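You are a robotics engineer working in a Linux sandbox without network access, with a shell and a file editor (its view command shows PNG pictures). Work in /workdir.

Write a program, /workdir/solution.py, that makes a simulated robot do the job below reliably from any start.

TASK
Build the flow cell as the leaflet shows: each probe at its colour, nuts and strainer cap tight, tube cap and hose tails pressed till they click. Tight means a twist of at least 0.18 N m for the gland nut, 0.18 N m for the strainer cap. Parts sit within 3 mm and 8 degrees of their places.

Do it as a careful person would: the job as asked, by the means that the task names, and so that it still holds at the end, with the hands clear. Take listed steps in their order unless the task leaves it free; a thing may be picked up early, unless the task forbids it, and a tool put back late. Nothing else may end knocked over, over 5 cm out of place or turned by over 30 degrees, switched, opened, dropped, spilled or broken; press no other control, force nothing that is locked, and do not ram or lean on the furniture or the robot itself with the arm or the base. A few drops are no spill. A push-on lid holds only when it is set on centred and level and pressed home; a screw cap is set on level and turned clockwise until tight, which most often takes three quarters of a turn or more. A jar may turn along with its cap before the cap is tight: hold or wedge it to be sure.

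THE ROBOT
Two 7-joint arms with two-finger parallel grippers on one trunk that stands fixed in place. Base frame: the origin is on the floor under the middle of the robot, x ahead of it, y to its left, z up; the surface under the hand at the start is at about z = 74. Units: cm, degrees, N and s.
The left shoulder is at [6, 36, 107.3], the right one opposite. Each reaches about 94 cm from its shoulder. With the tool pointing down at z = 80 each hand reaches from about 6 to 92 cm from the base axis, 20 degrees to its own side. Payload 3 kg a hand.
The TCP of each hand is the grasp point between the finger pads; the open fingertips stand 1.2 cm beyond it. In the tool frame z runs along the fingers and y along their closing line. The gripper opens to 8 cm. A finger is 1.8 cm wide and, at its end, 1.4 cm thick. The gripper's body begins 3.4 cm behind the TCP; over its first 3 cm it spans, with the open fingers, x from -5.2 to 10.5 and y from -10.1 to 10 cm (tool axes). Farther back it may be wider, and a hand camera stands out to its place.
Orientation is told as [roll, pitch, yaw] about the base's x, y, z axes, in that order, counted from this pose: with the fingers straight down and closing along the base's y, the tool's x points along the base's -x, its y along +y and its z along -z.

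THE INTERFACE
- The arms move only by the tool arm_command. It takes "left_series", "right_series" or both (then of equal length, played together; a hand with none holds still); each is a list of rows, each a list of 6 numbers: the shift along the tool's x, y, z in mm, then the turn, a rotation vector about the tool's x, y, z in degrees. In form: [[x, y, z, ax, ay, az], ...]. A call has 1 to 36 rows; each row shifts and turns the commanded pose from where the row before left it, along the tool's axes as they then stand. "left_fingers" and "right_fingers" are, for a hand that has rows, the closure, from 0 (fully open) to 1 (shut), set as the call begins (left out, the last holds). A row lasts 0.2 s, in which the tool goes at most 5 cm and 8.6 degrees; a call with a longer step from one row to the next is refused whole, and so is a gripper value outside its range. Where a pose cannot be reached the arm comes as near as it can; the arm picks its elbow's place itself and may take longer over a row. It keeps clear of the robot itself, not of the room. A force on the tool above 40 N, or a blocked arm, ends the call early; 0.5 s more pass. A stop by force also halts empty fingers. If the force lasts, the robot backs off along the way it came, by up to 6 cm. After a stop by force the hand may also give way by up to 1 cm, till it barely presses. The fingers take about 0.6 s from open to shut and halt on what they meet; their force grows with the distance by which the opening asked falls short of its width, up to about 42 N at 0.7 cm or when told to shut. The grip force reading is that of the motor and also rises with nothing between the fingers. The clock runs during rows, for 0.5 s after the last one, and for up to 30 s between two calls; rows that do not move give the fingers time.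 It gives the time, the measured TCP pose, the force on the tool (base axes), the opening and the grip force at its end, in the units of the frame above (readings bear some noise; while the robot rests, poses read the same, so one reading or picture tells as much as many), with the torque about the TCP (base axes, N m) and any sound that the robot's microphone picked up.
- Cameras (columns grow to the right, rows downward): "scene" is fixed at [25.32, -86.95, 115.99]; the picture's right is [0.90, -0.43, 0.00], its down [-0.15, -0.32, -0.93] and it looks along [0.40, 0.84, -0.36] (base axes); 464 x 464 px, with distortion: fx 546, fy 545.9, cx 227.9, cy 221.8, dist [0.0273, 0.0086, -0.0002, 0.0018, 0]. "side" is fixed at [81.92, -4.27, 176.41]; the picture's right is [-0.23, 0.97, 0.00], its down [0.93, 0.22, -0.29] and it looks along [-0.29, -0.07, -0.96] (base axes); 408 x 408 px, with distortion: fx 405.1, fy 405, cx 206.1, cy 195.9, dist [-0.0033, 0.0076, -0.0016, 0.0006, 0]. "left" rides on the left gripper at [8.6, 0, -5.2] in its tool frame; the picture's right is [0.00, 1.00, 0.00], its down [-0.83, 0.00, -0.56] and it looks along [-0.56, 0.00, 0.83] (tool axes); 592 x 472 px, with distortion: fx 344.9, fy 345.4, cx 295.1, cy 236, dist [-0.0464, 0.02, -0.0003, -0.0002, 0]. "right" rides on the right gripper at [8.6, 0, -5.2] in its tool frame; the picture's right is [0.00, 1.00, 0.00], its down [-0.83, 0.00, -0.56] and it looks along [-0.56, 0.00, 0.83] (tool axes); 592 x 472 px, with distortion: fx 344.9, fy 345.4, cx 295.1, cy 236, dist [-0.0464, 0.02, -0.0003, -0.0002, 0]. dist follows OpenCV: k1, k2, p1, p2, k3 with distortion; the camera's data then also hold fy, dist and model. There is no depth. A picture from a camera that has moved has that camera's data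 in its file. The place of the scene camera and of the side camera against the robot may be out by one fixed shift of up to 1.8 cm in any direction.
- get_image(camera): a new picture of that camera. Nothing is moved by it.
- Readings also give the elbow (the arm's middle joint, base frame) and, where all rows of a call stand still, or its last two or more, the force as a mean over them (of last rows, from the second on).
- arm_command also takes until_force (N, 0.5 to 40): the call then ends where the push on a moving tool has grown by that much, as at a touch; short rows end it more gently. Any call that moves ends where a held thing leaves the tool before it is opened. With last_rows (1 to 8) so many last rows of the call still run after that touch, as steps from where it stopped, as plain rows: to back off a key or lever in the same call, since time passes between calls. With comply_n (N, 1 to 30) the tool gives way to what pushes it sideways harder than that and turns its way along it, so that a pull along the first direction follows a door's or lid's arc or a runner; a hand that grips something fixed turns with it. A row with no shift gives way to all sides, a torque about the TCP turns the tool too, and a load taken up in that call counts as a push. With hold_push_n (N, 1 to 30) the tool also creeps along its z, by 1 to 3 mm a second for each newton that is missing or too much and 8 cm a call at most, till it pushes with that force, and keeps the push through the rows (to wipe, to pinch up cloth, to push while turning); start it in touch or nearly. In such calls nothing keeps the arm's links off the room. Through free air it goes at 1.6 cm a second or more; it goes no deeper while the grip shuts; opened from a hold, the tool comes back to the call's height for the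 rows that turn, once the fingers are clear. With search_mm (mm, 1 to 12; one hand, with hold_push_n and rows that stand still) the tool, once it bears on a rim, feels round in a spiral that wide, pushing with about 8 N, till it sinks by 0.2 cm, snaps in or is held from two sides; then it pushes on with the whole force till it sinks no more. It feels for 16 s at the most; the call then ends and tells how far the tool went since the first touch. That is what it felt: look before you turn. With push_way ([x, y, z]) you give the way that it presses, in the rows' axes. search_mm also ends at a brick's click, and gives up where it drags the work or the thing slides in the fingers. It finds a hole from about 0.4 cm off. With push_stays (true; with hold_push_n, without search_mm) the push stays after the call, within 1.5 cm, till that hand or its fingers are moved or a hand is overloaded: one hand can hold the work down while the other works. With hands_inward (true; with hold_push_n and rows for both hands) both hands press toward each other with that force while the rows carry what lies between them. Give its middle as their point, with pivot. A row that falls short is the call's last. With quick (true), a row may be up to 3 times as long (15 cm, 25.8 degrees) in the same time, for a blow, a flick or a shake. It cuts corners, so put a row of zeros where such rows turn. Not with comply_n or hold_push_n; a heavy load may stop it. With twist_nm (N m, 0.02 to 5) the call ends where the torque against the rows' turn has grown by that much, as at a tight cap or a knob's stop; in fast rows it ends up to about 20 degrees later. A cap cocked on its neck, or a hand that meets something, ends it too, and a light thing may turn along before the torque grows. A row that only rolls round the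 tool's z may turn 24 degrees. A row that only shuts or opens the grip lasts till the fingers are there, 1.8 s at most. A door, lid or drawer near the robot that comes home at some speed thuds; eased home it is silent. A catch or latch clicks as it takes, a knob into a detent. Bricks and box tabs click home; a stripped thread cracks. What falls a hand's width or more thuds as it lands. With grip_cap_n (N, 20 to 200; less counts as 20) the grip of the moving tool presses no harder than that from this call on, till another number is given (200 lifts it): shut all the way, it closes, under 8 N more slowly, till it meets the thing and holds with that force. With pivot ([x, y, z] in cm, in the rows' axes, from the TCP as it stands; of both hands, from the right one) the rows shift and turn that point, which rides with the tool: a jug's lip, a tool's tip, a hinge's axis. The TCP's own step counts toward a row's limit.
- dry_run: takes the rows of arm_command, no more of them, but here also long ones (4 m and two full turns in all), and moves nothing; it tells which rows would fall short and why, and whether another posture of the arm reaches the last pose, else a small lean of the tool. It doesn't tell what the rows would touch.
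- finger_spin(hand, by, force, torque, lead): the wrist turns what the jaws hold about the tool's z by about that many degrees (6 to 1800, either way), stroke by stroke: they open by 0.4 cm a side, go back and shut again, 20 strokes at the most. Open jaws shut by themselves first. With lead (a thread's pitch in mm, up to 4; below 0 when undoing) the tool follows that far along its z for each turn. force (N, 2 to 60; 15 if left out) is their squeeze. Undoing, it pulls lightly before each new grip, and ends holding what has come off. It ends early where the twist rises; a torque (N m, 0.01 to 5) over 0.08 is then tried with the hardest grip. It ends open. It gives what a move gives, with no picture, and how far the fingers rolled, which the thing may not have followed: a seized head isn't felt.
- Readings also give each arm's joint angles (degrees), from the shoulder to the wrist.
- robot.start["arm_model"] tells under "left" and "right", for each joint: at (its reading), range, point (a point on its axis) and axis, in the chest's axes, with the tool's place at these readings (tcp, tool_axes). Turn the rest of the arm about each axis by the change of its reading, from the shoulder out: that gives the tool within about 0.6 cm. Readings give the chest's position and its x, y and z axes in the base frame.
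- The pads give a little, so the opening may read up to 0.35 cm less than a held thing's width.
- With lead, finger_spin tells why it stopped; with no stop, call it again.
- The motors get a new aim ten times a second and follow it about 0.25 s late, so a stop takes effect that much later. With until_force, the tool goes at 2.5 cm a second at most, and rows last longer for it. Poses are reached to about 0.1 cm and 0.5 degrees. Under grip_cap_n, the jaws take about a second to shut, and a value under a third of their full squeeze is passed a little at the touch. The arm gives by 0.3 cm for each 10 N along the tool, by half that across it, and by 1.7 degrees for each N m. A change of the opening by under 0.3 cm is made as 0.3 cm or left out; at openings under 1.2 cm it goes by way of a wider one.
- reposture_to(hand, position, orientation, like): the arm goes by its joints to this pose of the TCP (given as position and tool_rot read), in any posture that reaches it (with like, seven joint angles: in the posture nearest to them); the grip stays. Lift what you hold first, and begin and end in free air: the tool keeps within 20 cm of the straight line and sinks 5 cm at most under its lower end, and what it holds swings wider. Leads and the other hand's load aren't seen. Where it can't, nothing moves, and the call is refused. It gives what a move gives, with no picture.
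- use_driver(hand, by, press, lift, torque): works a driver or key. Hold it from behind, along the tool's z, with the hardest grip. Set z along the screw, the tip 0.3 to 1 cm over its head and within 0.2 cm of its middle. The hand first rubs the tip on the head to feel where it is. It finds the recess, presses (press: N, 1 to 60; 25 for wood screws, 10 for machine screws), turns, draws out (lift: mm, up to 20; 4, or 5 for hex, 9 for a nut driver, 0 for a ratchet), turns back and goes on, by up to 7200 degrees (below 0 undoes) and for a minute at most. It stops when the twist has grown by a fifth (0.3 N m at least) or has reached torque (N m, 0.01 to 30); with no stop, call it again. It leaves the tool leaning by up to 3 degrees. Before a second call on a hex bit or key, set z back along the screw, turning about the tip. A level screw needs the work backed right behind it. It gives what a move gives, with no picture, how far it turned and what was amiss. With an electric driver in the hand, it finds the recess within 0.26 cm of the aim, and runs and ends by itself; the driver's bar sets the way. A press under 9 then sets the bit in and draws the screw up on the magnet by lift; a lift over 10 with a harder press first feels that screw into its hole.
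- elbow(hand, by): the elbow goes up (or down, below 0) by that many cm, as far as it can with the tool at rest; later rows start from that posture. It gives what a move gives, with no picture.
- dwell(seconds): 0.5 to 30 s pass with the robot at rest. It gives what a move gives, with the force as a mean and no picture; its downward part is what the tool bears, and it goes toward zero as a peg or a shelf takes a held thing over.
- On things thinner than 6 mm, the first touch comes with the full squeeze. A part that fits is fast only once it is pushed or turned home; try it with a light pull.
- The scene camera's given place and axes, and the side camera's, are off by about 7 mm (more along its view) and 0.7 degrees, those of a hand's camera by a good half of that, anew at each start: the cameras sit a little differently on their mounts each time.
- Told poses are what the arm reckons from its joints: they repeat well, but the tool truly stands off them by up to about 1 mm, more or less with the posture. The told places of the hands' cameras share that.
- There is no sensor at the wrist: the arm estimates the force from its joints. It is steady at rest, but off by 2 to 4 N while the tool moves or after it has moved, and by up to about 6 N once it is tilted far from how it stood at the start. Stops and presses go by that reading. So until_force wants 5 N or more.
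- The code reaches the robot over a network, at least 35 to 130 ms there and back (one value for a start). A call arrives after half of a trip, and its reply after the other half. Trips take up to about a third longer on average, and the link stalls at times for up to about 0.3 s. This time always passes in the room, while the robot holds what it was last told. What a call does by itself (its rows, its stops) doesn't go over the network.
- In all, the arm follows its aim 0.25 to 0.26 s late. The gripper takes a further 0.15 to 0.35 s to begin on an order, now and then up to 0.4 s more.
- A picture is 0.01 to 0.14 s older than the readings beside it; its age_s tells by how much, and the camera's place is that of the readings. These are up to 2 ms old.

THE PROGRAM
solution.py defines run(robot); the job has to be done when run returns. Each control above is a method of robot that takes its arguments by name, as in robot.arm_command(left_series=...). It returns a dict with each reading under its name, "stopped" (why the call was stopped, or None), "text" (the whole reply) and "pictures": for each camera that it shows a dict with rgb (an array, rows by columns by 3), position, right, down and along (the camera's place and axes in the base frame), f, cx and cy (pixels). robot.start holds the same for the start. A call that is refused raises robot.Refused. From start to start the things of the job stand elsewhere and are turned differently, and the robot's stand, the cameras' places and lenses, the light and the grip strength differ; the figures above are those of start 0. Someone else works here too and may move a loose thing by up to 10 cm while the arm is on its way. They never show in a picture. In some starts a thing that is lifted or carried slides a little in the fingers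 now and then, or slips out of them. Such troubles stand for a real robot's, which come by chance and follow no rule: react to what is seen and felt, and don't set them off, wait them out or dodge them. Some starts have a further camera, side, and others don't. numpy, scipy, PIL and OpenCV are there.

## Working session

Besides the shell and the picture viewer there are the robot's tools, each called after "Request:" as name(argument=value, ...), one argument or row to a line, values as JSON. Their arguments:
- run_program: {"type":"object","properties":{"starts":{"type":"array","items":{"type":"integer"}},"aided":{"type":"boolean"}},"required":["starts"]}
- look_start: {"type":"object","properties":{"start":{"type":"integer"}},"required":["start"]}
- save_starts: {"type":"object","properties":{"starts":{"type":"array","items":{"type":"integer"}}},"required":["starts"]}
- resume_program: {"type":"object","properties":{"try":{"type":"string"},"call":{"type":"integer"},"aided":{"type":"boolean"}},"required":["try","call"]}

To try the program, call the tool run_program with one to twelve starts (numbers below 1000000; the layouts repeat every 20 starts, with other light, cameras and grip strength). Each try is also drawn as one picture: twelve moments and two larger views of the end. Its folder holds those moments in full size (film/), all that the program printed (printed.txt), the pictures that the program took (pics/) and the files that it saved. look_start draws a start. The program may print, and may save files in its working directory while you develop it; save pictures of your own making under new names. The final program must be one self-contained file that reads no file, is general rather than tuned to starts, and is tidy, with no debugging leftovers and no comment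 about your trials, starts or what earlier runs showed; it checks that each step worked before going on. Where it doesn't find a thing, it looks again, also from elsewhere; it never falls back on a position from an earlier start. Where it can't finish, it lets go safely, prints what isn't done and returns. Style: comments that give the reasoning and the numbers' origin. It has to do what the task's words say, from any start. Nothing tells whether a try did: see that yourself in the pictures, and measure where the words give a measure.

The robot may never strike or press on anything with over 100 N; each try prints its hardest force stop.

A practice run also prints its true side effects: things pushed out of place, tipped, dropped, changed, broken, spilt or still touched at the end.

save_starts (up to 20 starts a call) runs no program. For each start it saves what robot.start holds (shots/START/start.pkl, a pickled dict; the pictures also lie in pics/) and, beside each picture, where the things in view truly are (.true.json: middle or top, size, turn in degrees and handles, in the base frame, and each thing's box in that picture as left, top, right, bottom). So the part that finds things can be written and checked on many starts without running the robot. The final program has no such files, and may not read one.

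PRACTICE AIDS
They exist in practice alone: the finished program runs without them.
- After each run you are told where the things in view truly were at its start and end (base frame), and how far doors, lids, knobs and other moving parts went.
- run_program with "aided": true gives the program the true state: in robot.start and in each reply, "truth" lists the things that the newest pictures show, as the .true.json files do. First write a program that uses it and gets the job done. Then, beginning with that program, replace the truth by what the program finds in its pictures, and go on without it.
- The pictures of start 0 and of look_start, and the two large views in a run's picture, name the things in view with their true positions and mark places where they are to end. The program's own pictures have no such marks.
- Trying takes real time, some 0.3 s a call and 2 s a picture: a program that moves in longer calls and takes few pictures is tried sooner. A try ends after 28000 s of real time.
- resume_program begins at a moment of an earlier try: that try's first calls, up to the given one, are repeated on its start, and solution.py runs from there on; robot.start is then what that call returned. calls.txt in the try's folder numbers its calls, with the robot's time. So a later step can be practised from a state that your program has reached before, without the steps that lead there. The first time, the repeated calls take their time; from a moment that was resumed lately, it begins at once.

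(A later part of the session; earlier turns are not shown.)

View /workdir/v/m.png

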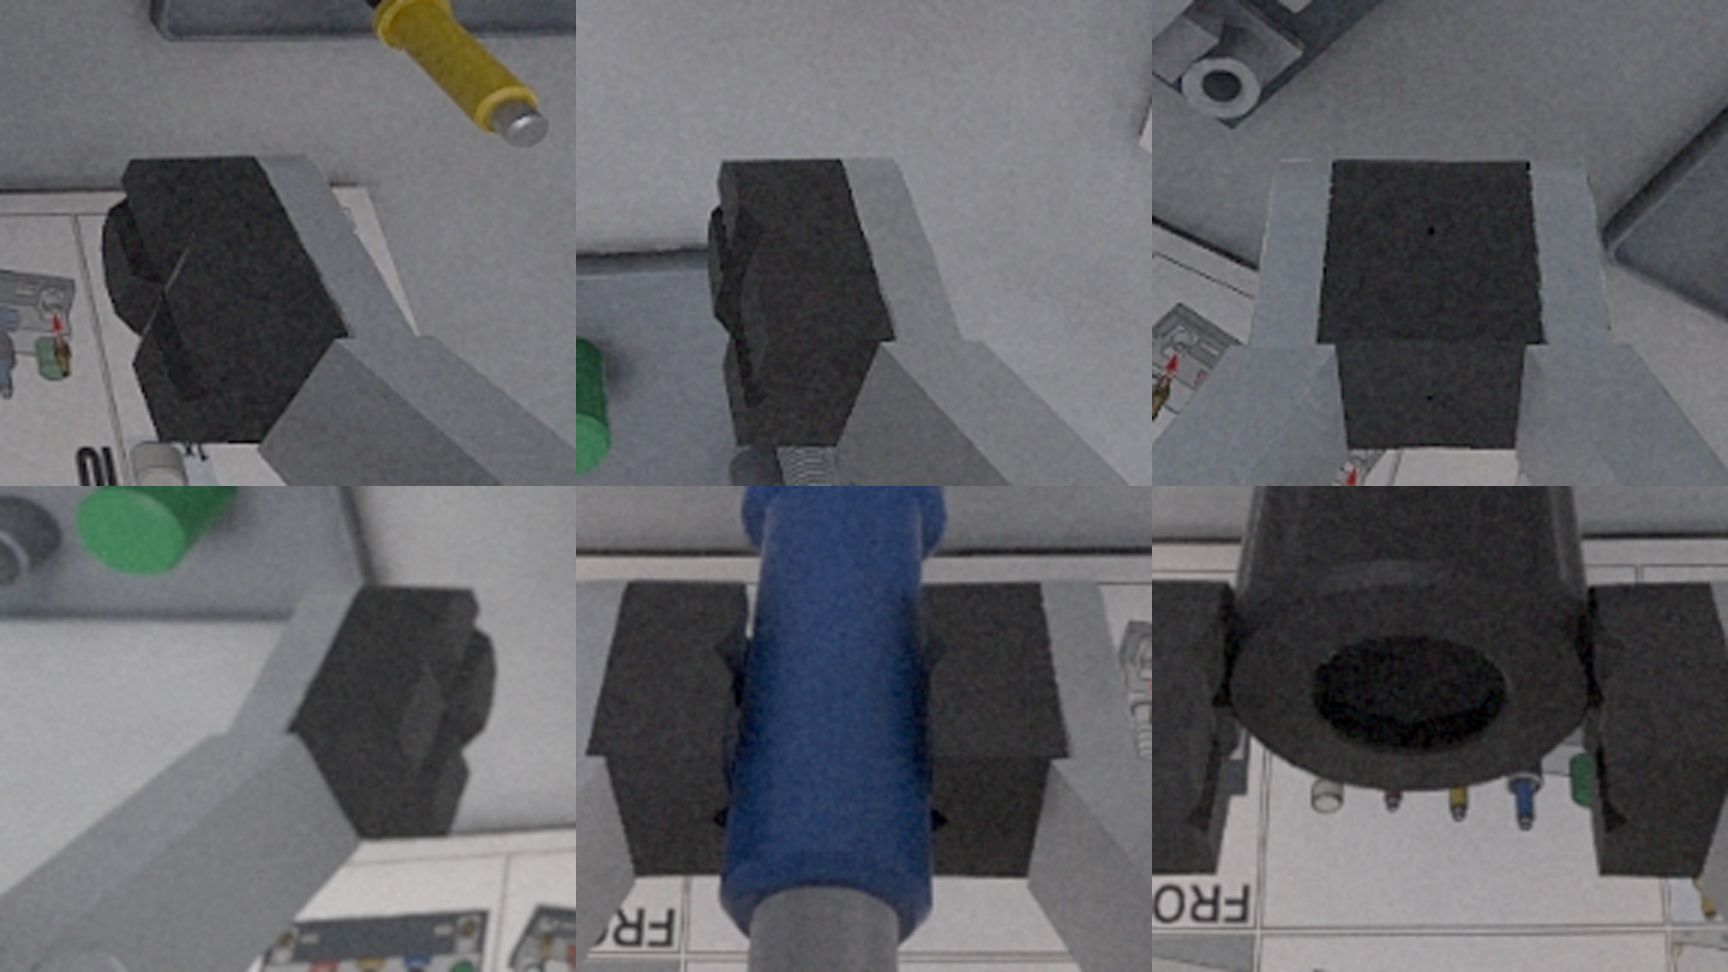

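```bash
cd /workdir && ls && ls dev data runs
```

```text
data
dev
pics
runs
shots
solution.py
start0
v
data:
20
21
22
23
24
25
26
27
28
29
30
31
32
33
34
35
36
37
38
39

dev:
__pycache__
blk2.pkl
data.py
e1.py
e2.py
e3.py
e4.py
e5.py
e6.py
fitblock.py
lib0.py
lib1.py
mont.py
short.sh
vis0.py

runs:
002_start0
003_start2
004_start1
004_start3
004_start5
004_start7
005_start4
006_start11
006_start17
006_start2
007_start41
007_start42
007_start43
007_start44
007_start46
007_start47
007_start48
007_start49
007_start50
007_start55
008_start20
008_start21
008_start22
008_start23
008_start24
008_start25
008_start26
008_start27
008_start28
008_start29
008_start41
008_start44
009_start30
009_start31
009_start32
009_start33
009_start34
009_start35
009_start36
009_start37
009_start38
009_start39
```

```bash
cd /workdir && cat dev/lib0.py dev/lib1.py dev/e6.py dev/data.py dev/vis0.py dev/fitblock.py dev/mont.py
```

```text
import numpy as np, cv2, pickle, time, os
from scipy.spatial.transform import Rotation as Rot
R0=np.diag([-1.,1.,-1.])
def rot_of(rpy): return Rot.from_euler('xyz',rpy,degrees=True).as_matrix()@R0
def rpy_of(R): return Rot.from_matrix(R@R0).as_euler('xyz',degrees=True)
class Bot:
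    def __init__(s,robot):
        s.r=robot; s.last=robot.start; s.n=0
    def pose(s,h): return np.array(s.last[h+'_position'],float),rot_of(s.last[h+'_tool_rot'])
    def rows(s,h,p,R,step=3.,turn=8.):
        p0,Ra=s.pose(h); rv=Rot.from_matrix(Ra.T@R).as_rotvec(degrees=True); d=np.array(p)-p0
        n=int(max(1,np.ceil(np.linalg.norm(d)/step),np.ceil(np.linalg.norm(rv)/turn)))
        rows=[];Rk=Ra
        for k in range(n):
            rows.append(list(map(float,np.r_[Rk.T@d*10/n,rv/n]))); Rk=Rk@Rot.from_rotvec(rv/n,degrees=True).as_matrix()
        return rows
    def go(s,h,p,R,step=3.,turn=8.,**kw):
        rows=s.rows(h,p,R,step,turn)
        while rows:
            s.last=s.r.arm_command(**{h+'_series':rows[:36]},**kw); rows=rows[36:]
            if s.last['stopped']: print('STOP',s.last['stopped']); break
        return s.last
    def pic(s,c,name=None):
        o=s.r.get_image(camera=c); s.n+=1
        p=o['pictures'][c]
        if name: pickle.dump(dict(pic=p,last={k:v for k,v in s.last.items() if k!='pictures'},truth=o.get('truth')),open(name+'.pkl','wb'))
        return p
def look_pose(cam,along_pitch,yaw=0):
    R=rot_of([0,along_pitch,yaw]); return np.array(cam)-R@np.array([8.6,0,-5.2]),R
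CAM=np.array([8.6,0,-5.2]); ALONG=np.array([-0.5613,0,0.8276]); DOWN=np.array([-0.8276,0,-0.5613])
def aim(target,dist,pitch,yaw,up=0.1):
    R=rot_of([0,pitch,yaw]); d=ALONG-up*DOWN; d/=np.linalg.norm(d)
    return np.array(target)-R@d*dist-R@CAM,R
import sys; sys.path.insert(0,'/workdir/dev')
import fitblock as FB
D=dict(L=14.1,w=2.4,y0=1.0,zt=78.5,la=-1.3,lb=-0.41,lw=1.795,r0=0.95,z0=79.6,r1=0.89,z1=79.8,r4=1.05,z4=78.78,sy=-4.0,zs=77.2,rs=0.53,ro=0.98,zp=75.48,ix=8.8,iy=-4.0,iw=1.205,ih=0.555,px=14.48,py=5.98,pitch=6.0,ex=12.0,sx=12.0)
np.set_printoptions(precision=2,suppress=True,linewidth=170)
class Arm:
    def __init__(s,b,h): s.b=b; s.h=h; s.sync()
    def sync(s): s.p,s.R=s.b.pose(s.h)
    @property
    def at(s): return s.b.pose(s.h)[0]
    def call(s,rows,gap=None,**kw):
        if gap is not None: kw[s.h+'_fingers']=float(np.clip(1-gap/8,0,1))
        s.b.last=o=s.b.r.arm_command(**{s.h+'_series':rows},**kw); return o
    def go(s,p,R=None,step=4.5,still=0,**kw):
        R=s.R if R is None else R; p=np.array(p,float)
        rv=Rot.from_matrix(s.R.T@R).as_rotvec(degrees=True); d=p-s.p
        n=int(max(1,np.ceil(np.linalg.norm(d)/step),np.ceil(np.linalg.norm(rv)/8.4))); rows=[];Rk=s.R
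        for k in range(n):
            rows.append(list(map(float,np.r_[Rk.T@d*10/n,rv/n]))); Rk=Rk@Rot.from_rotvec(rv/n,degrees=True).as_matrix()
        o=s.call(rows+[[0]*6]*still,**kw); s.p,s.R=p,R
        if o['stopped'] or 'out of reach' in o['text']: s.sync()
        return o
    def up(s,d,**kw): return s.go(s.p+[0,0,d],**kw)
    def resync(s):
        e=s.at-s.p
        if np.linalg.norm(e)>0.12: print('   resync',e); s.sync()
    def rep(s,tag,ref=0):
        o=s.b.last;h=s.h
        extra={k:v for k,v in o.items() if not k.startswith(('left','right','chest')) and k not in('text','time_s','pictures','truth','stopped')}
        print(f'{tag:14s} t{o["time_s"]:.0f}',s.at-ref,o[h+'_tool_rot'],'F',o[h+'_ft_force'],'T',o[h+'_ft_torque'],'gap',o[h+'_finger_gap'],o[h+'_finger_force'],(o['stopped'] or '')[:70],o.get('heard') or '')
def calibrate(b,a,blk):
    s=1 if a.h=='left' else -1; c=blk['centre']; pics=[]
    for k,(pi,ya,d) in enumerate([(10,0,26),(-5,-s*45,26),(10,-s*100,24),(5,s*30,24)]):
        a.go(*aim([c[0],c[1],78],d,pi,ya),still=1); pics.append(b.pic(a.h,f'{a.h}_c{k}'))
    x,_,_,_=FB.solve(pics,[c[0],c[1],np.radians(blk['yaw'])],[],D); a.x=x; print('calib',a.h,x[:9]); pickle.dump(x,open(a.h+'_cal.pk','wb'))
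    a.port=lambda u,v,z:FB.place(np.array([u,v,z],float),x)
def survey(b,A,T,blk,close=True):
    L,R=A['left'],A['right']; V=rot_of([0,0,0]); park={'left':[52,50,100],'right':[52,-50,100]}
    for h,s in(('left',1),('right',-1)):
        a=A[h]
        if h=='left': R.go(park['right'],V)
        for k,(t,d,pi,ya) in enumerate([([64,s*40,75],36,12,0),([66,s*30,75],32,15,-s*75),([64,s*20,75],36,12,0),([70,s*2,75],38,0,-s*15)]):
            a.go(*aim(t,d,pi,ya),still=1); b.pic(h,f'{h}_s{k}')
        c=blk['centre']
        for k,(pi,ya,d) in enumerate([(10,0,26),(10,-s*90,24),(5,-s*45,20),(10,s*35,22)]):
            a.go(*aim([c[0],c[1],78],d,pi,ya),still=1,gap=[8,4,2,0.][k]); b.pic(h,f'{h}_c{k}')
        if close:
          for i,t in enumerate(T):
            c=t['centre']
            if t is blk or (t['name'] in('probe seal','gland nut') or 'probe' in t['name'])!=(h=='left'): continue
            top=c[2]+t['size'][2]/2
            ya=[0,-s*40,s*30,-s*80][i%4]
            a.go([a.p[0],a.p[1],max(a.p[2],89)]) if a.p[2]<88 else None
            a.go([c[0],c[1],max(top+5,87.5)],rot_of([0,0,ya]),still=1,gap=8); b.pic(h,f'{h}_p{i}')
        a.go([a.p[0],a.p[1],98],V); a.go(park[h],V)
def spin(b,a,p,name,strip):
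    s=1 if a.h=='left' else -1; h=a.h
    def turn(deg,step=24,**kw):
        n=int(np.ceil(abs(deg)/step)); o=a.call([[0,0,kw.get('lead',0)*deg/360/n,0,0,deg/n]]*n+[[0]*6]*kw.get('still',0),**{k:v for k,v in kw.items() if k not in('lead','still')}); return o
    key=f"{h} joints allow a turn about the tool's z of"
    tot=0; z=p[2]
    for k in range(8):
        a.call([[0]*6],gap=4.3); a.sync(); back=b.last[key][1]+25 if key in b.last else -60
        Rn=a.R; yaw=rpy_of(Rn)[2]; a.go([p[0],p[1],z],rot_of([0,0,yaw]))
        turn(back); a.call([[0]*6],gap=0,grip_cap_n=200); a.rep(' grip',p); j0=b.last[h+'_joint angles'][6]
        o=turn(270,24,twist_nm=0.5,lead=1.5); j1=b.last[h+'_joint angles'][6]; tot+=abs(j1-j0); a.rep(f' turn {tot:.0f}',p); z=max(82.15,z-.11)
        if o['stopped']: break
    a.call([[0]*6]*5); a.rep(' held',p); a.call([[0]*6]*5,gap=4.3); a.rep(' freed',p); turn(-150); a.call([[0]*6],gap=0); a.rep(' regrip',p)
    for k in range(30 if strip else 12):
        o=turn(5,5,still=3); print(b.last[h+'_ft_torque'][2],b.last.get('heard') or '',o['stopped'] or '',end=' ')
        if not strip and abs(b.last[h+'_ft_torque'][2])>0.6: break
    a.call([[0]*6],gap=4.3); a.rep(' open',p); a.sync()
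def run(robot):
    start=int(os.getcwd().split('start')[-1])
    b=Bot(robot); T=robot.start['truth']; blk=[t for t in T if t['name']=='flow cell block'][0]
    L,R=Arm(b,'left'),Arm(b,'right'); A=dict(left=L,right=R); V=rot_of([0,0,0]); park={'left':[52,50,100],'right':[52,-50,100]}
    pickle.dump({k:v for k,v in robot.start.items()},open('start.pk','wb'))
    if start<40: return survey(b,A,T,blk)
    def things(n): return [t for t in T if t['name']==n and t['tilt']<5]
    def best_yaw(t):
        c=np.array(t['centre'][:2]); best=None
        for y in range(-80,81,20):
            e=np.array([-np.sin(np.radians(y)),np.cos(np.radians(y))]); f=np.array([e[1],-e[0]])
            cl=min(min(np.linalg.norm(c+k*e*(t['size'][0]/2+1.3)-np.array(o['centre'][:2])) for k in(-1,1))-o['size'][0]/2 for o in T if o is not t and o is not blk)
            for o in T:
                if o is not t and o['size'][2]>8:
                    d=np.array(o['centre'][:2])-c
                    if abs(d@e)<11.5: cl=min(cl,abs(d@f)-2.5)
                    if abs(d@e)<3 and abs(d@f)<12: cl=min(cl,0)
            sc=min(cl,2.2)-abs(y)/300
            if best is None or sc>best[0]: best=(sc,y)
        return best[1]
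    def pick(a,t,s,w,name,cap=200):
        c=t['centre']; p=np.array([c[0],c[1],t['foot_top_z'][0]+s]); Rr=rot_of([0,0,best_yaw(t)])
        a.go([p[0],p[1],92],Rr,gap=w+1.4); a.resync(); a.go(p+[0,0,3]); a.go(p,step=1.5,still=1)
        a.go(p,gap=0,grip_cap_n=cap); a.rep('grip '+name,p); a.go([p[0],p[1],92],step=2.5); T.remove(t)
    def insert(a,q,s,name,deep,Rr=V,force=8):
        p=q+[0,0,s]; a.go([p[0],p[1],max(92,p[2]+2)],Rr); a.go(p+[0,0,1.5],step=3,still=1); b.pic(a.h,name+'_hover')
        a.go(p+[0,0,0.3],step=.6); a.go(p-[0,0,deep],step=max(.15,(deep+.3)/35),until_force=force); a.rep('  down',p)
        if a.at[2]>p[2]-min(deep-.1,0.3):
            b.pic(a.h,name+'_touch'); a.call([[0]*6]*3,hold_push_n=10,search_mm=3); a.sync(); a.rep('  search',p)
        return p
    def release(a,w,name):
        a.go(a.p,gap=w+1.0); a.go([a.p[0],a.p[1],max(a.p[2]+5,88)],step=2.5); a.resync(); b.pic(a.h,name+'_done')
        print('  truth',[(t['name'],t['centre'],t['tilt']) for t in b.last.get('truth',[]) if np.linalg.norm(np.array(t['centre'][:2])-a.p[:2])<2.5 and t['name']!='flow cell block'])
    if start in(41,43):
        R.go(park['right'],V); calibrate(b,L,blk); q=L.port(6,1,79.8) if start==41 else L.port(-6,1,79.8)
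        pick(L,things('probe seal')[0],1.9,1.7,'seal',20); insert(L,q,1.9,'seal',0.6); release(L,1.7,'seal')
        pick(L,things('conductivity probe')[0],7.0,1.5,'probe'); insert(L,q+[0,0,.9],7,'probe',4.6); release(L,1.5,'probe')
        pick(L,things('gland nut')[0],3.0,3.2,'nut'); p=insert(L,q+[0,0,5.3],3.0,'nut',6.2)
        spin(b,L,np.r_[p[:2],82.4],'nut',start==41); L.go(L.p+[0,0,6]); b.pic('left','nut_done')
    if start in(42,44):
        L.go(park['left'],V); calibrate(b,R,blk)
        pick(R,things('strainer screen')[0],5.4,1.8,'screen',20); insert(R,R.port(-12,1,79.6),5.4,'screen',4.2); release(R,1.8,'screen')
        pick(R,things('strainer cap')[0],3.3,3.4,'cap'); p=insert(R,R.port(-12,1,81.2),3.3,'cap',2.8)
        spin(b,R,np.r_[p[:2],82.25],'cap',start==42); R.go(R.p+[0,0,6]); b.pic('right','cap_done')
    if start in(46,55):
        L.go(park['left'],V); calibrate(b,R,blk)
        pick(R,things('hose tail')[0],4.0,1.0,'tail'); p=insert(R,R.port(12 if start==46 else -12,-4,77.2),4.0,'tail',1.3)
        for k in range(14):
            o=R.go(R.p-[0,0,.12],still=1); R.rep('  push',p)
            if o['stopped'] or o.get('heard'): break
        R.go(R.p+[0,0,.3],still=1); R.rep('  back',p);R.go(R.p+[0,0,.3],still=1); R.rep('  back',p); release(R,1,'tail'); R.go([R.p[0],R.p[1],98],V); R.go(park['right'],V)
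        # handover clearance
        c=np.array([52,0,98.]); u=np.array([0,1,1])/2**.5
        Rr=rot_of([0,0,90]); Rr=Rot.from_euler('x',45,degrees=True).as_matrix()@Rr
        Rl=Rot.from_euler('x',-45,degrees=True).as_matrix()@rot_of([0,0,-90])
        print('axes',Rr.T,Rl.T)
        R.go(c+[0,-12,0],Rr,gap=1.8); R.go(c,still=1); R.rep('ho right',c); print(b.last['right_joint angles'])
        L.go(c+u*14,Rl,gap=3,still=1)
        for d in(14,8,5,3.5,2.8,2.2):
            L.go(c+u*d,step=1,still=1); L.rep(f'ho left {d}',c+u*d); print(R.at-c,b.last['right_ft_force'],b.last['left_joint angles']); b.pic('left',f'ho{d}'); 
        b.pic('right','ho_r'); b.pic('scene','ho_s'); L.go(c+u*14)
        Rr=Rot.from_euler('x',90,degrees=True).as_matrix()@rot_of([0,0,90]); Rl=Rot.from_euler('x',-90,degrees=True).as_matrix()@rot_of([0,0,-90])
        L.go(c+[0,14,0],Rl); R.go(c,Rr,still=1); R.rep('ff right',c); print(b.last['right_joint angles'])
        for d in(8,5,3):
            L.go(c+[0,d,0],step=1,still=1); L.rep(f'ff left {d}',c+[0,d,0]); print(R.at-c,b.last['left_joint angles'])
        b.pic('scene','ff_s')
    if start in(47,48,49,50):
        rng=np.random.default_rng(start)
        for a,s,names in((L,1,[('acidity probe',7,1.5),('gland nut',2.3,3.2),('oxygen probe',7,1.5),('gland nut',2.3,3.2),('probe seal',1.9,1.7)]),(R,-1,[('sight tube',8,2),('strainer screen',4.8,1.8),('strainer cap',2.6,3.4),('tube cap',1.55,2.7),('meter float',2,1.1)])):
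            if s==1: R.go(park['right'],V)
            spots=[]
            for i,(n,sz,w) in enumerate(names):
                if not things(n): continue
                pick(a,things(n)[0],sz,w,n,20); 
                q=np.array([rng.uniform(52,66),s*(rng.uniform(30,50) if start<49 else rng.uniform(18,36)),84+sz*.6])
                a.go([q[0],q[1],92],V); a.go(q,rot_of([0,rng.choice([-25,-60,-45]),0])); a.go(q,gap=8,still=3); print('   drop',n,b.last.get('heard')); a.go([q[0],q[1],92],V)
            for k,(t,d,pi,ya) in enumerate([([60,s*45,75],36,12,0),([62,s*33,75],32,15,-s*75),([60,s*22,75],36,12,0)]):
                a.go(*aim(t,d,pi,ya),still=1); b.pic(a.h,f'{a.h}_s{k}')
                if k==1: seen=b.r.get_image(camera='scene').get('truth',[])+pickle.load(open(f'{a.h}_s{k}.pkl','rb'))['truth']
            done=[]
            for i,t in enumerate(seen):
                c=t['centre']
                if t['tilt']>5 and c[1]*s>0 and c[2]>70 and c not in done and t['name']!='hose tail':
                    done.append(c); a.go([c[0],c[1],88],rot_of([0,0,rng.uniform(-50,50)]),still=1); b.pic(a.h,f'{a.h}_p{i}')
            a.go([a.p[0],a.p[1],98],V); a.go(park[a.h],V)
import pickle,glob,os,sys,numpy as np,cv2
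sys.path.insert(0,'/workdir/dev')
from vis0 import project,rot_of
from mont import mont
def load(f): return pickle.load(open(f,'rb'))
def start(s): return load(f'/workdir/data/{s}/start.pk')
def crop(im,uv,half,scale):
    M=np.float32([[scale,0,(half-uv[0])*scale],[0,scale,(half-uv[1])*scale]])
    return cv2.warpAffine(im,M,(int(2*half*scale),)*2,flags=cv2.INTER_CUBIC)
import numpy as np, cv2, pickle
from scipy.spatial.transform import Rotation as Rot
R0=np.diag([-1.,1.,-1.])
def rot_of(rpy): return Rot.from_euler('xyz',rpy,degrees=True).as_matrix()@R0
def project(pic,P,pos=None,A=None):
    pos=pic['position'] if pos is None else pos
    A=np.array([pic['right'],pic['down'],pic['along']]) if A is None else A
    q=(P-pos)@A.T; x=q[...,0]/q[...,2]; y=q[...,1]/q[...,2]; k1,k2,p1,p2,k3=pic['dist']; r=x*x+y*y
    g=1+r*(k1+r*(k2+r*k3))
    return np.stack([pic['f']*(x*g+2*p1*x*y+p2*(r+2*x*x))+pic['cx'],pic['fy']*(y*g+p1*(r+2*y*y)+2*p2*x*y)+pic['cy']],-1)
def load(f): return pickle.load(open(f,'rb'))
import sys; sys.path.insert(0,'dev')
from vis0 import *
from scipy.optimize import least_squares
D0=dict(L=14,w=2.4,y0=0.9,zt=78.6,la=-1.45,lb=-0.55,lw=1.8,r0=0.97,z0=79.8,r1=0.88,z1=79.8,r4=1.07,z4=78.9,sy=-4.0,zs=77.3,rs=0.52,ro=1.0,zp=75.2,ix=8.8,iy=-4.1,iw=1.25,ih=0.55,px=14.5,py=6.0,pitch=6.0,ex=12.0,sx=12.0)
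def rect(x0,x1,y0,y1,z,sign,n=(8,3)):
    P=[];T=[]
    for (a,b,k) in (((x0,y0),(x1,y0),n[0]),((x1,y0),(x1,y1),n[1]),((x1,y1),(x0,y1),n[0]),((x0,y1),(x0,y0),n[1])):
        a=np.array(a);b=np.array(b)
        for t in (np.arange(k)+1)/(k+1): P.append([*(a+t*(b-a)),z]); T.append([*(sign*(b-a)/np.linalg.norm(b-a)),0])
    return np.array(P),np.array(T)
def circ(x,y,z,r,sign,n=20):
    a=np.arange(n)*2*np.pi/n
    return np.c_[x+r*np.cos(a),y+r*np.sin(a),np.full(n,z)],sign*np.c_[-np.sin(a),np.cos(a),0*a]
def model(d):
    F=[rect(-d['L'],d['L'],d['y0']-d['w'],d['y0']+d['w'],d['zt'],1,(40,6))]
    for i in(-1,0,1):
        F.append(rect(i*d['pitch']-d['lw'],i*d['pitch']+d['lw'],d['la'],d['lb'],d['zt'],-1)); F.append(circ(i*d['pitch'],d['y0'],d['z1'],d['r1'],-1))
    F.append(circ(-d['ex'],d['y0'],d['z0'],d['r0'],-1));F.append(circ(d['ex'],d['y0'],d['z4'],d['r4'],-1))
    for s in(-1,1):
        F.append(circ(s*d['sx'],d['sy'],d['zs'],d['rs'],-1,12));F.append(circ(s*d['sx'],d['sy'],d['zs'],d['ro'],1))
        F.append(rect(s*d['ix']-d['iw'],s*d['ix']+d['iw'],d['iy']-d['ih'],d['iy']+d['ih'],d['zp'],1,(6,3)))
    F.append(rect(-d['px'],d['px'],-d['py'],d['py'],d['zp'],-1,(30,12)))
    return np.vstack([f[0] for f in F]),np.vstack([f[1] for f in F]),np.concatenate([np.full(len(f[0]),i) for i,f in enumerate(F)])
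def place(P,b,vec=False):
    c,s=np.cos(b[2]),np.sin(b[2]); Q=P@np.array([[c,s,0],[-s,c,0],[0,0,1]])
    return Q if vec else Q+[b[0],b[1],0]
def campose(pic,he,slack=np.zeros(3)):
    A=np.array([pic['right'],pic['down'],pic['along']]); U,_,V=np.linalg.svd(A);A=U@V
    return pic['position']+he[:3]@A+slack,Rot.from_rotvec(he[3:]).as_matrix().T@A
def find(pic,P,T,pos,A,span):
    g=pic.setdefault('g',cv2.GaussianBlur(pic['rgb'].astype(np.float32).min(2),(0,0),0.6))
    u=project(pic,P,pos,A); t=project(pic,P+0.01*T,pos,A)-u; t/=np.linalg.norm(t,axis=1)[:,None]; n=np.c_[t[:,1],-t[:,0]]
    s=np.arange(-span-1,span+1.01,0.5)
    pr=0
    for k in(-1,0,1):
        q=(u[:,None]+s[None,:,None]*n[:,None]+k*t[:,None]).astype(np.float32); pr=pr+cv2.remap(g,q[...,0],q[...,1],cv2.INTER_LINEAR,borderValue=0)/3
    d=pr[:,2:]-pr[:,:-2]; s=s[1:-1]; k=np.argmax(d[:,1:-1]*np.exp(-0.5*(s[1:-1]/span)**2),1)+1; i=np.arange(len(k))
    a,b,c=d[i,k-1],d[i,k],d[i,k+1]; ok=(b>=a)&(b>=c)&(b>4); off=s[k]+0.25*(a-c)/np.minimum(a-2*b+c,-1e-6)
    ok&=(u[:,0]>8)&(u[:,0]<584)&(u[:,1]>8)&(u[:,1]<464)&~((u[:,1]>315)&(abs(u[:,0]-295)>115))
    return u+np.clip(off,-span,span)[:,None]*n,n,ok
def vis(P,G,cam,d):
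    ok=np.ones(len(P),bool)
    for z in (d['zt'],77.):
        t=(z-P[:,2])/(cam[2]-P[:,2]); q=P+t[:,None]*(cam-P); ok&=~((t>0.001)&(abs(q[:,0])<d['L']+.2)&(abs(q[:,1]-d['y0'])<d['w']+.2))
    pl=G==G.max(); ok&=~(pl&(((P[:,1]<-d['py']+.01)&(cam[1]<-d['py']))|((P[:,1]>d['py']-.01)&(cam[1]>d['py']))|((P[:,0]>d['px']-.01)&(cam[0]>d['px']))|((P[:,0]<-d['px']+.01)&(cam[0]<-d['px']))))
    bar=G==0; ok&=~(bar&(((P[:,1]<d['y0']-d['w']+.01)&(cam[1]<d['y0']-d['w']))|((P[:,1]>d['y0']+d['w']-.01)&(cam[1]>d['y0']+d['w']))|((P[:,0]>d['L']-.01)&(cam[0]>d['L']))|((P[:,0]<-d['L']+.01)&(cam[0]<-d['L']))))
    return ok
def solve(pics,b0,free,d=None,spans=(10,8,6,4,3,2,2),sig=0.03):
    d=dict(d or D0); n=len(pics); x=np.r_[b0,np.zeros(6),np.zeros(3*n),[d[k] for k in free]]; x0=x.copy()
    def un(x): 
        e=dict(d); e.update(zip(free,x[9+3*n:])); return e
    for it,span in enumerate(spans):
        e=un(x);P,T,G=model(e);obs=[]
        for i,p in enumerate(pics):
            pos,A=campose(p,x[3:9],x[9+3*i:12+3*i]); q,nn,ok=find(p,place(P,x),place(T,x,True),pos,A,span)
            ok&=vis(P,G,place(pos-[x[0],x[1],0],[0,0,-x[2]]),e); obs.append((q,nn,ok))
        def res(x,split=False):
            W=place(model(un(x))[0],x); r=[]
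            for i,(p,(q,nn,ok)) in enumerate(zip(pics,obs)):
                r.append(((project(p,W,*campose(p,x[3:9],x[9+3*i:12+3*i]))-q)*nn).sum(1)[ok])
            if split: return r
            r=np.concatenate(r); c=span/4; r=np.sign(r)*c*np.sqrt(np.log1p((r/c)**2))
            return np.r_[r,x[9:9+3*n]/sig,(x[9+3*n:]-x0[9+3*n:])*(100 if it<2 else 1),x[3:6]*1,x[6:9]*50]
        x=least_squares(res,x,max_nfev=8,x_scale='jac').x
    return x,un(x),res(x,True),obs
if __name__=='__main__':
    names='top top2 b-12 b-6 b0 b6 b12 c12 c0 c-12'.split()
    pics=[load(f'runs/003_start2/{n}.pkl')['pic'] for n in names]
    free=[k for k in D0 if k not in('px',)]
    x,d,r,obs=solve(pics,[57.7,-5.6,np.radians(170.6)],free)
    np.set_printoptions(precision=3,suppress=True,linewidth=150)
    print(x[:2],np.degrees(x[2]),x[3:6],np.degrees(x[6:9]));print(x[9:39].reshape(-1,3)); print({k:round(float(v),3) for k,v in d.items()}); print([(len(a),round(float(np.median(abs(a))),2)) for a in r])
    pickle.dump((x,d),open('dev/blk2.pkl','wb'))
    from mont import mont
    ims=[]
    for i in (1,4,7,9):
        im=cv2.resize(pics[i]['rgb'][:,:,::-1],None,fx=2,fy=2,interpolation=cv2.INTER_CUBIC); u=project(pics[i],place(model(d)[0],x),*campose(pics[i],x[3:9],x[9+3*i:12+3*i]))
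        for p,ok in zip(u,obs[i][2]): cv2.circle(im,tuple(((p*2+.5)*16).astype(int)),16,(0,255,0) if ok else (0,0,255),-1,cv2.LINE_AA,4)
        ims.append(im[:700])
    mont(ims,'v/m.png',2,0.85,True)
import sys,pickle,cv2,numpy as np
def load(f):
    if f.endswith('.pkl'):
        d=pickle.load(open(f,'rb')); return (d['pic'] if 'pic' in d else d)['rgb'][:,:,::-1]
    return cv2.imread(f)
def mont(files,out,cols=2,scale=1.5,rot=False,crop=None,gain=1.0):
    ims=[]
    for f in files:
        im=load(f) if isinstance(f,str) else f
        if crop: im=im[crop[1]:crop[3],crop[0]:crop[2]]
        if rot: im=im[::-1,::-1]
        im=cv2.resize(np.ascontiguousarray(im),None,fx=scale,fy=scale,interpolation=cv2.INTER_CUBIC if scale>=1 else cv2.INTER_AREA)
        im=np.clip(im*float(gain),0,255).astype(np.uint8)
        if isinstance(f,str): cv2.putText(im,f.split('/')[-1][:-4],(3,14),0,0.5,(0,255,255),1)
        ims.append(im)
    H=max(i.shape[0] for i in ims);W=max(i.shape[1] for i in ims)
    M=np.zeros((H*((len(ims)+cols-1)//cols),W*cols,3),np.uint8)
    for k,i in enumerate(ims): M[k//cols*H:k//cols*H+i.shape[0],k%cols*W:k%cols*W+i.shape[1]]=i
    cv2.imwrite(out,M)
if __name__=='__main__':
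    import argparse
    a=argparse.ArgumentParser();a.add_argument('files',nargs='+');a.add_argument('-o',default='v/m.png');a.add_argument('-c',type=int,default=2);a.add_argument('-s',type=float,default=1.5);a.add_argument('-r',action='store_true');a.add_argument('-k',type=int,nargs=4);a.add_argument('-g',type=float,default=1.)
    a=a.parse_args(); mont(a.files,a.o,a.c,a.s,a.r,a.k,a.g)
```

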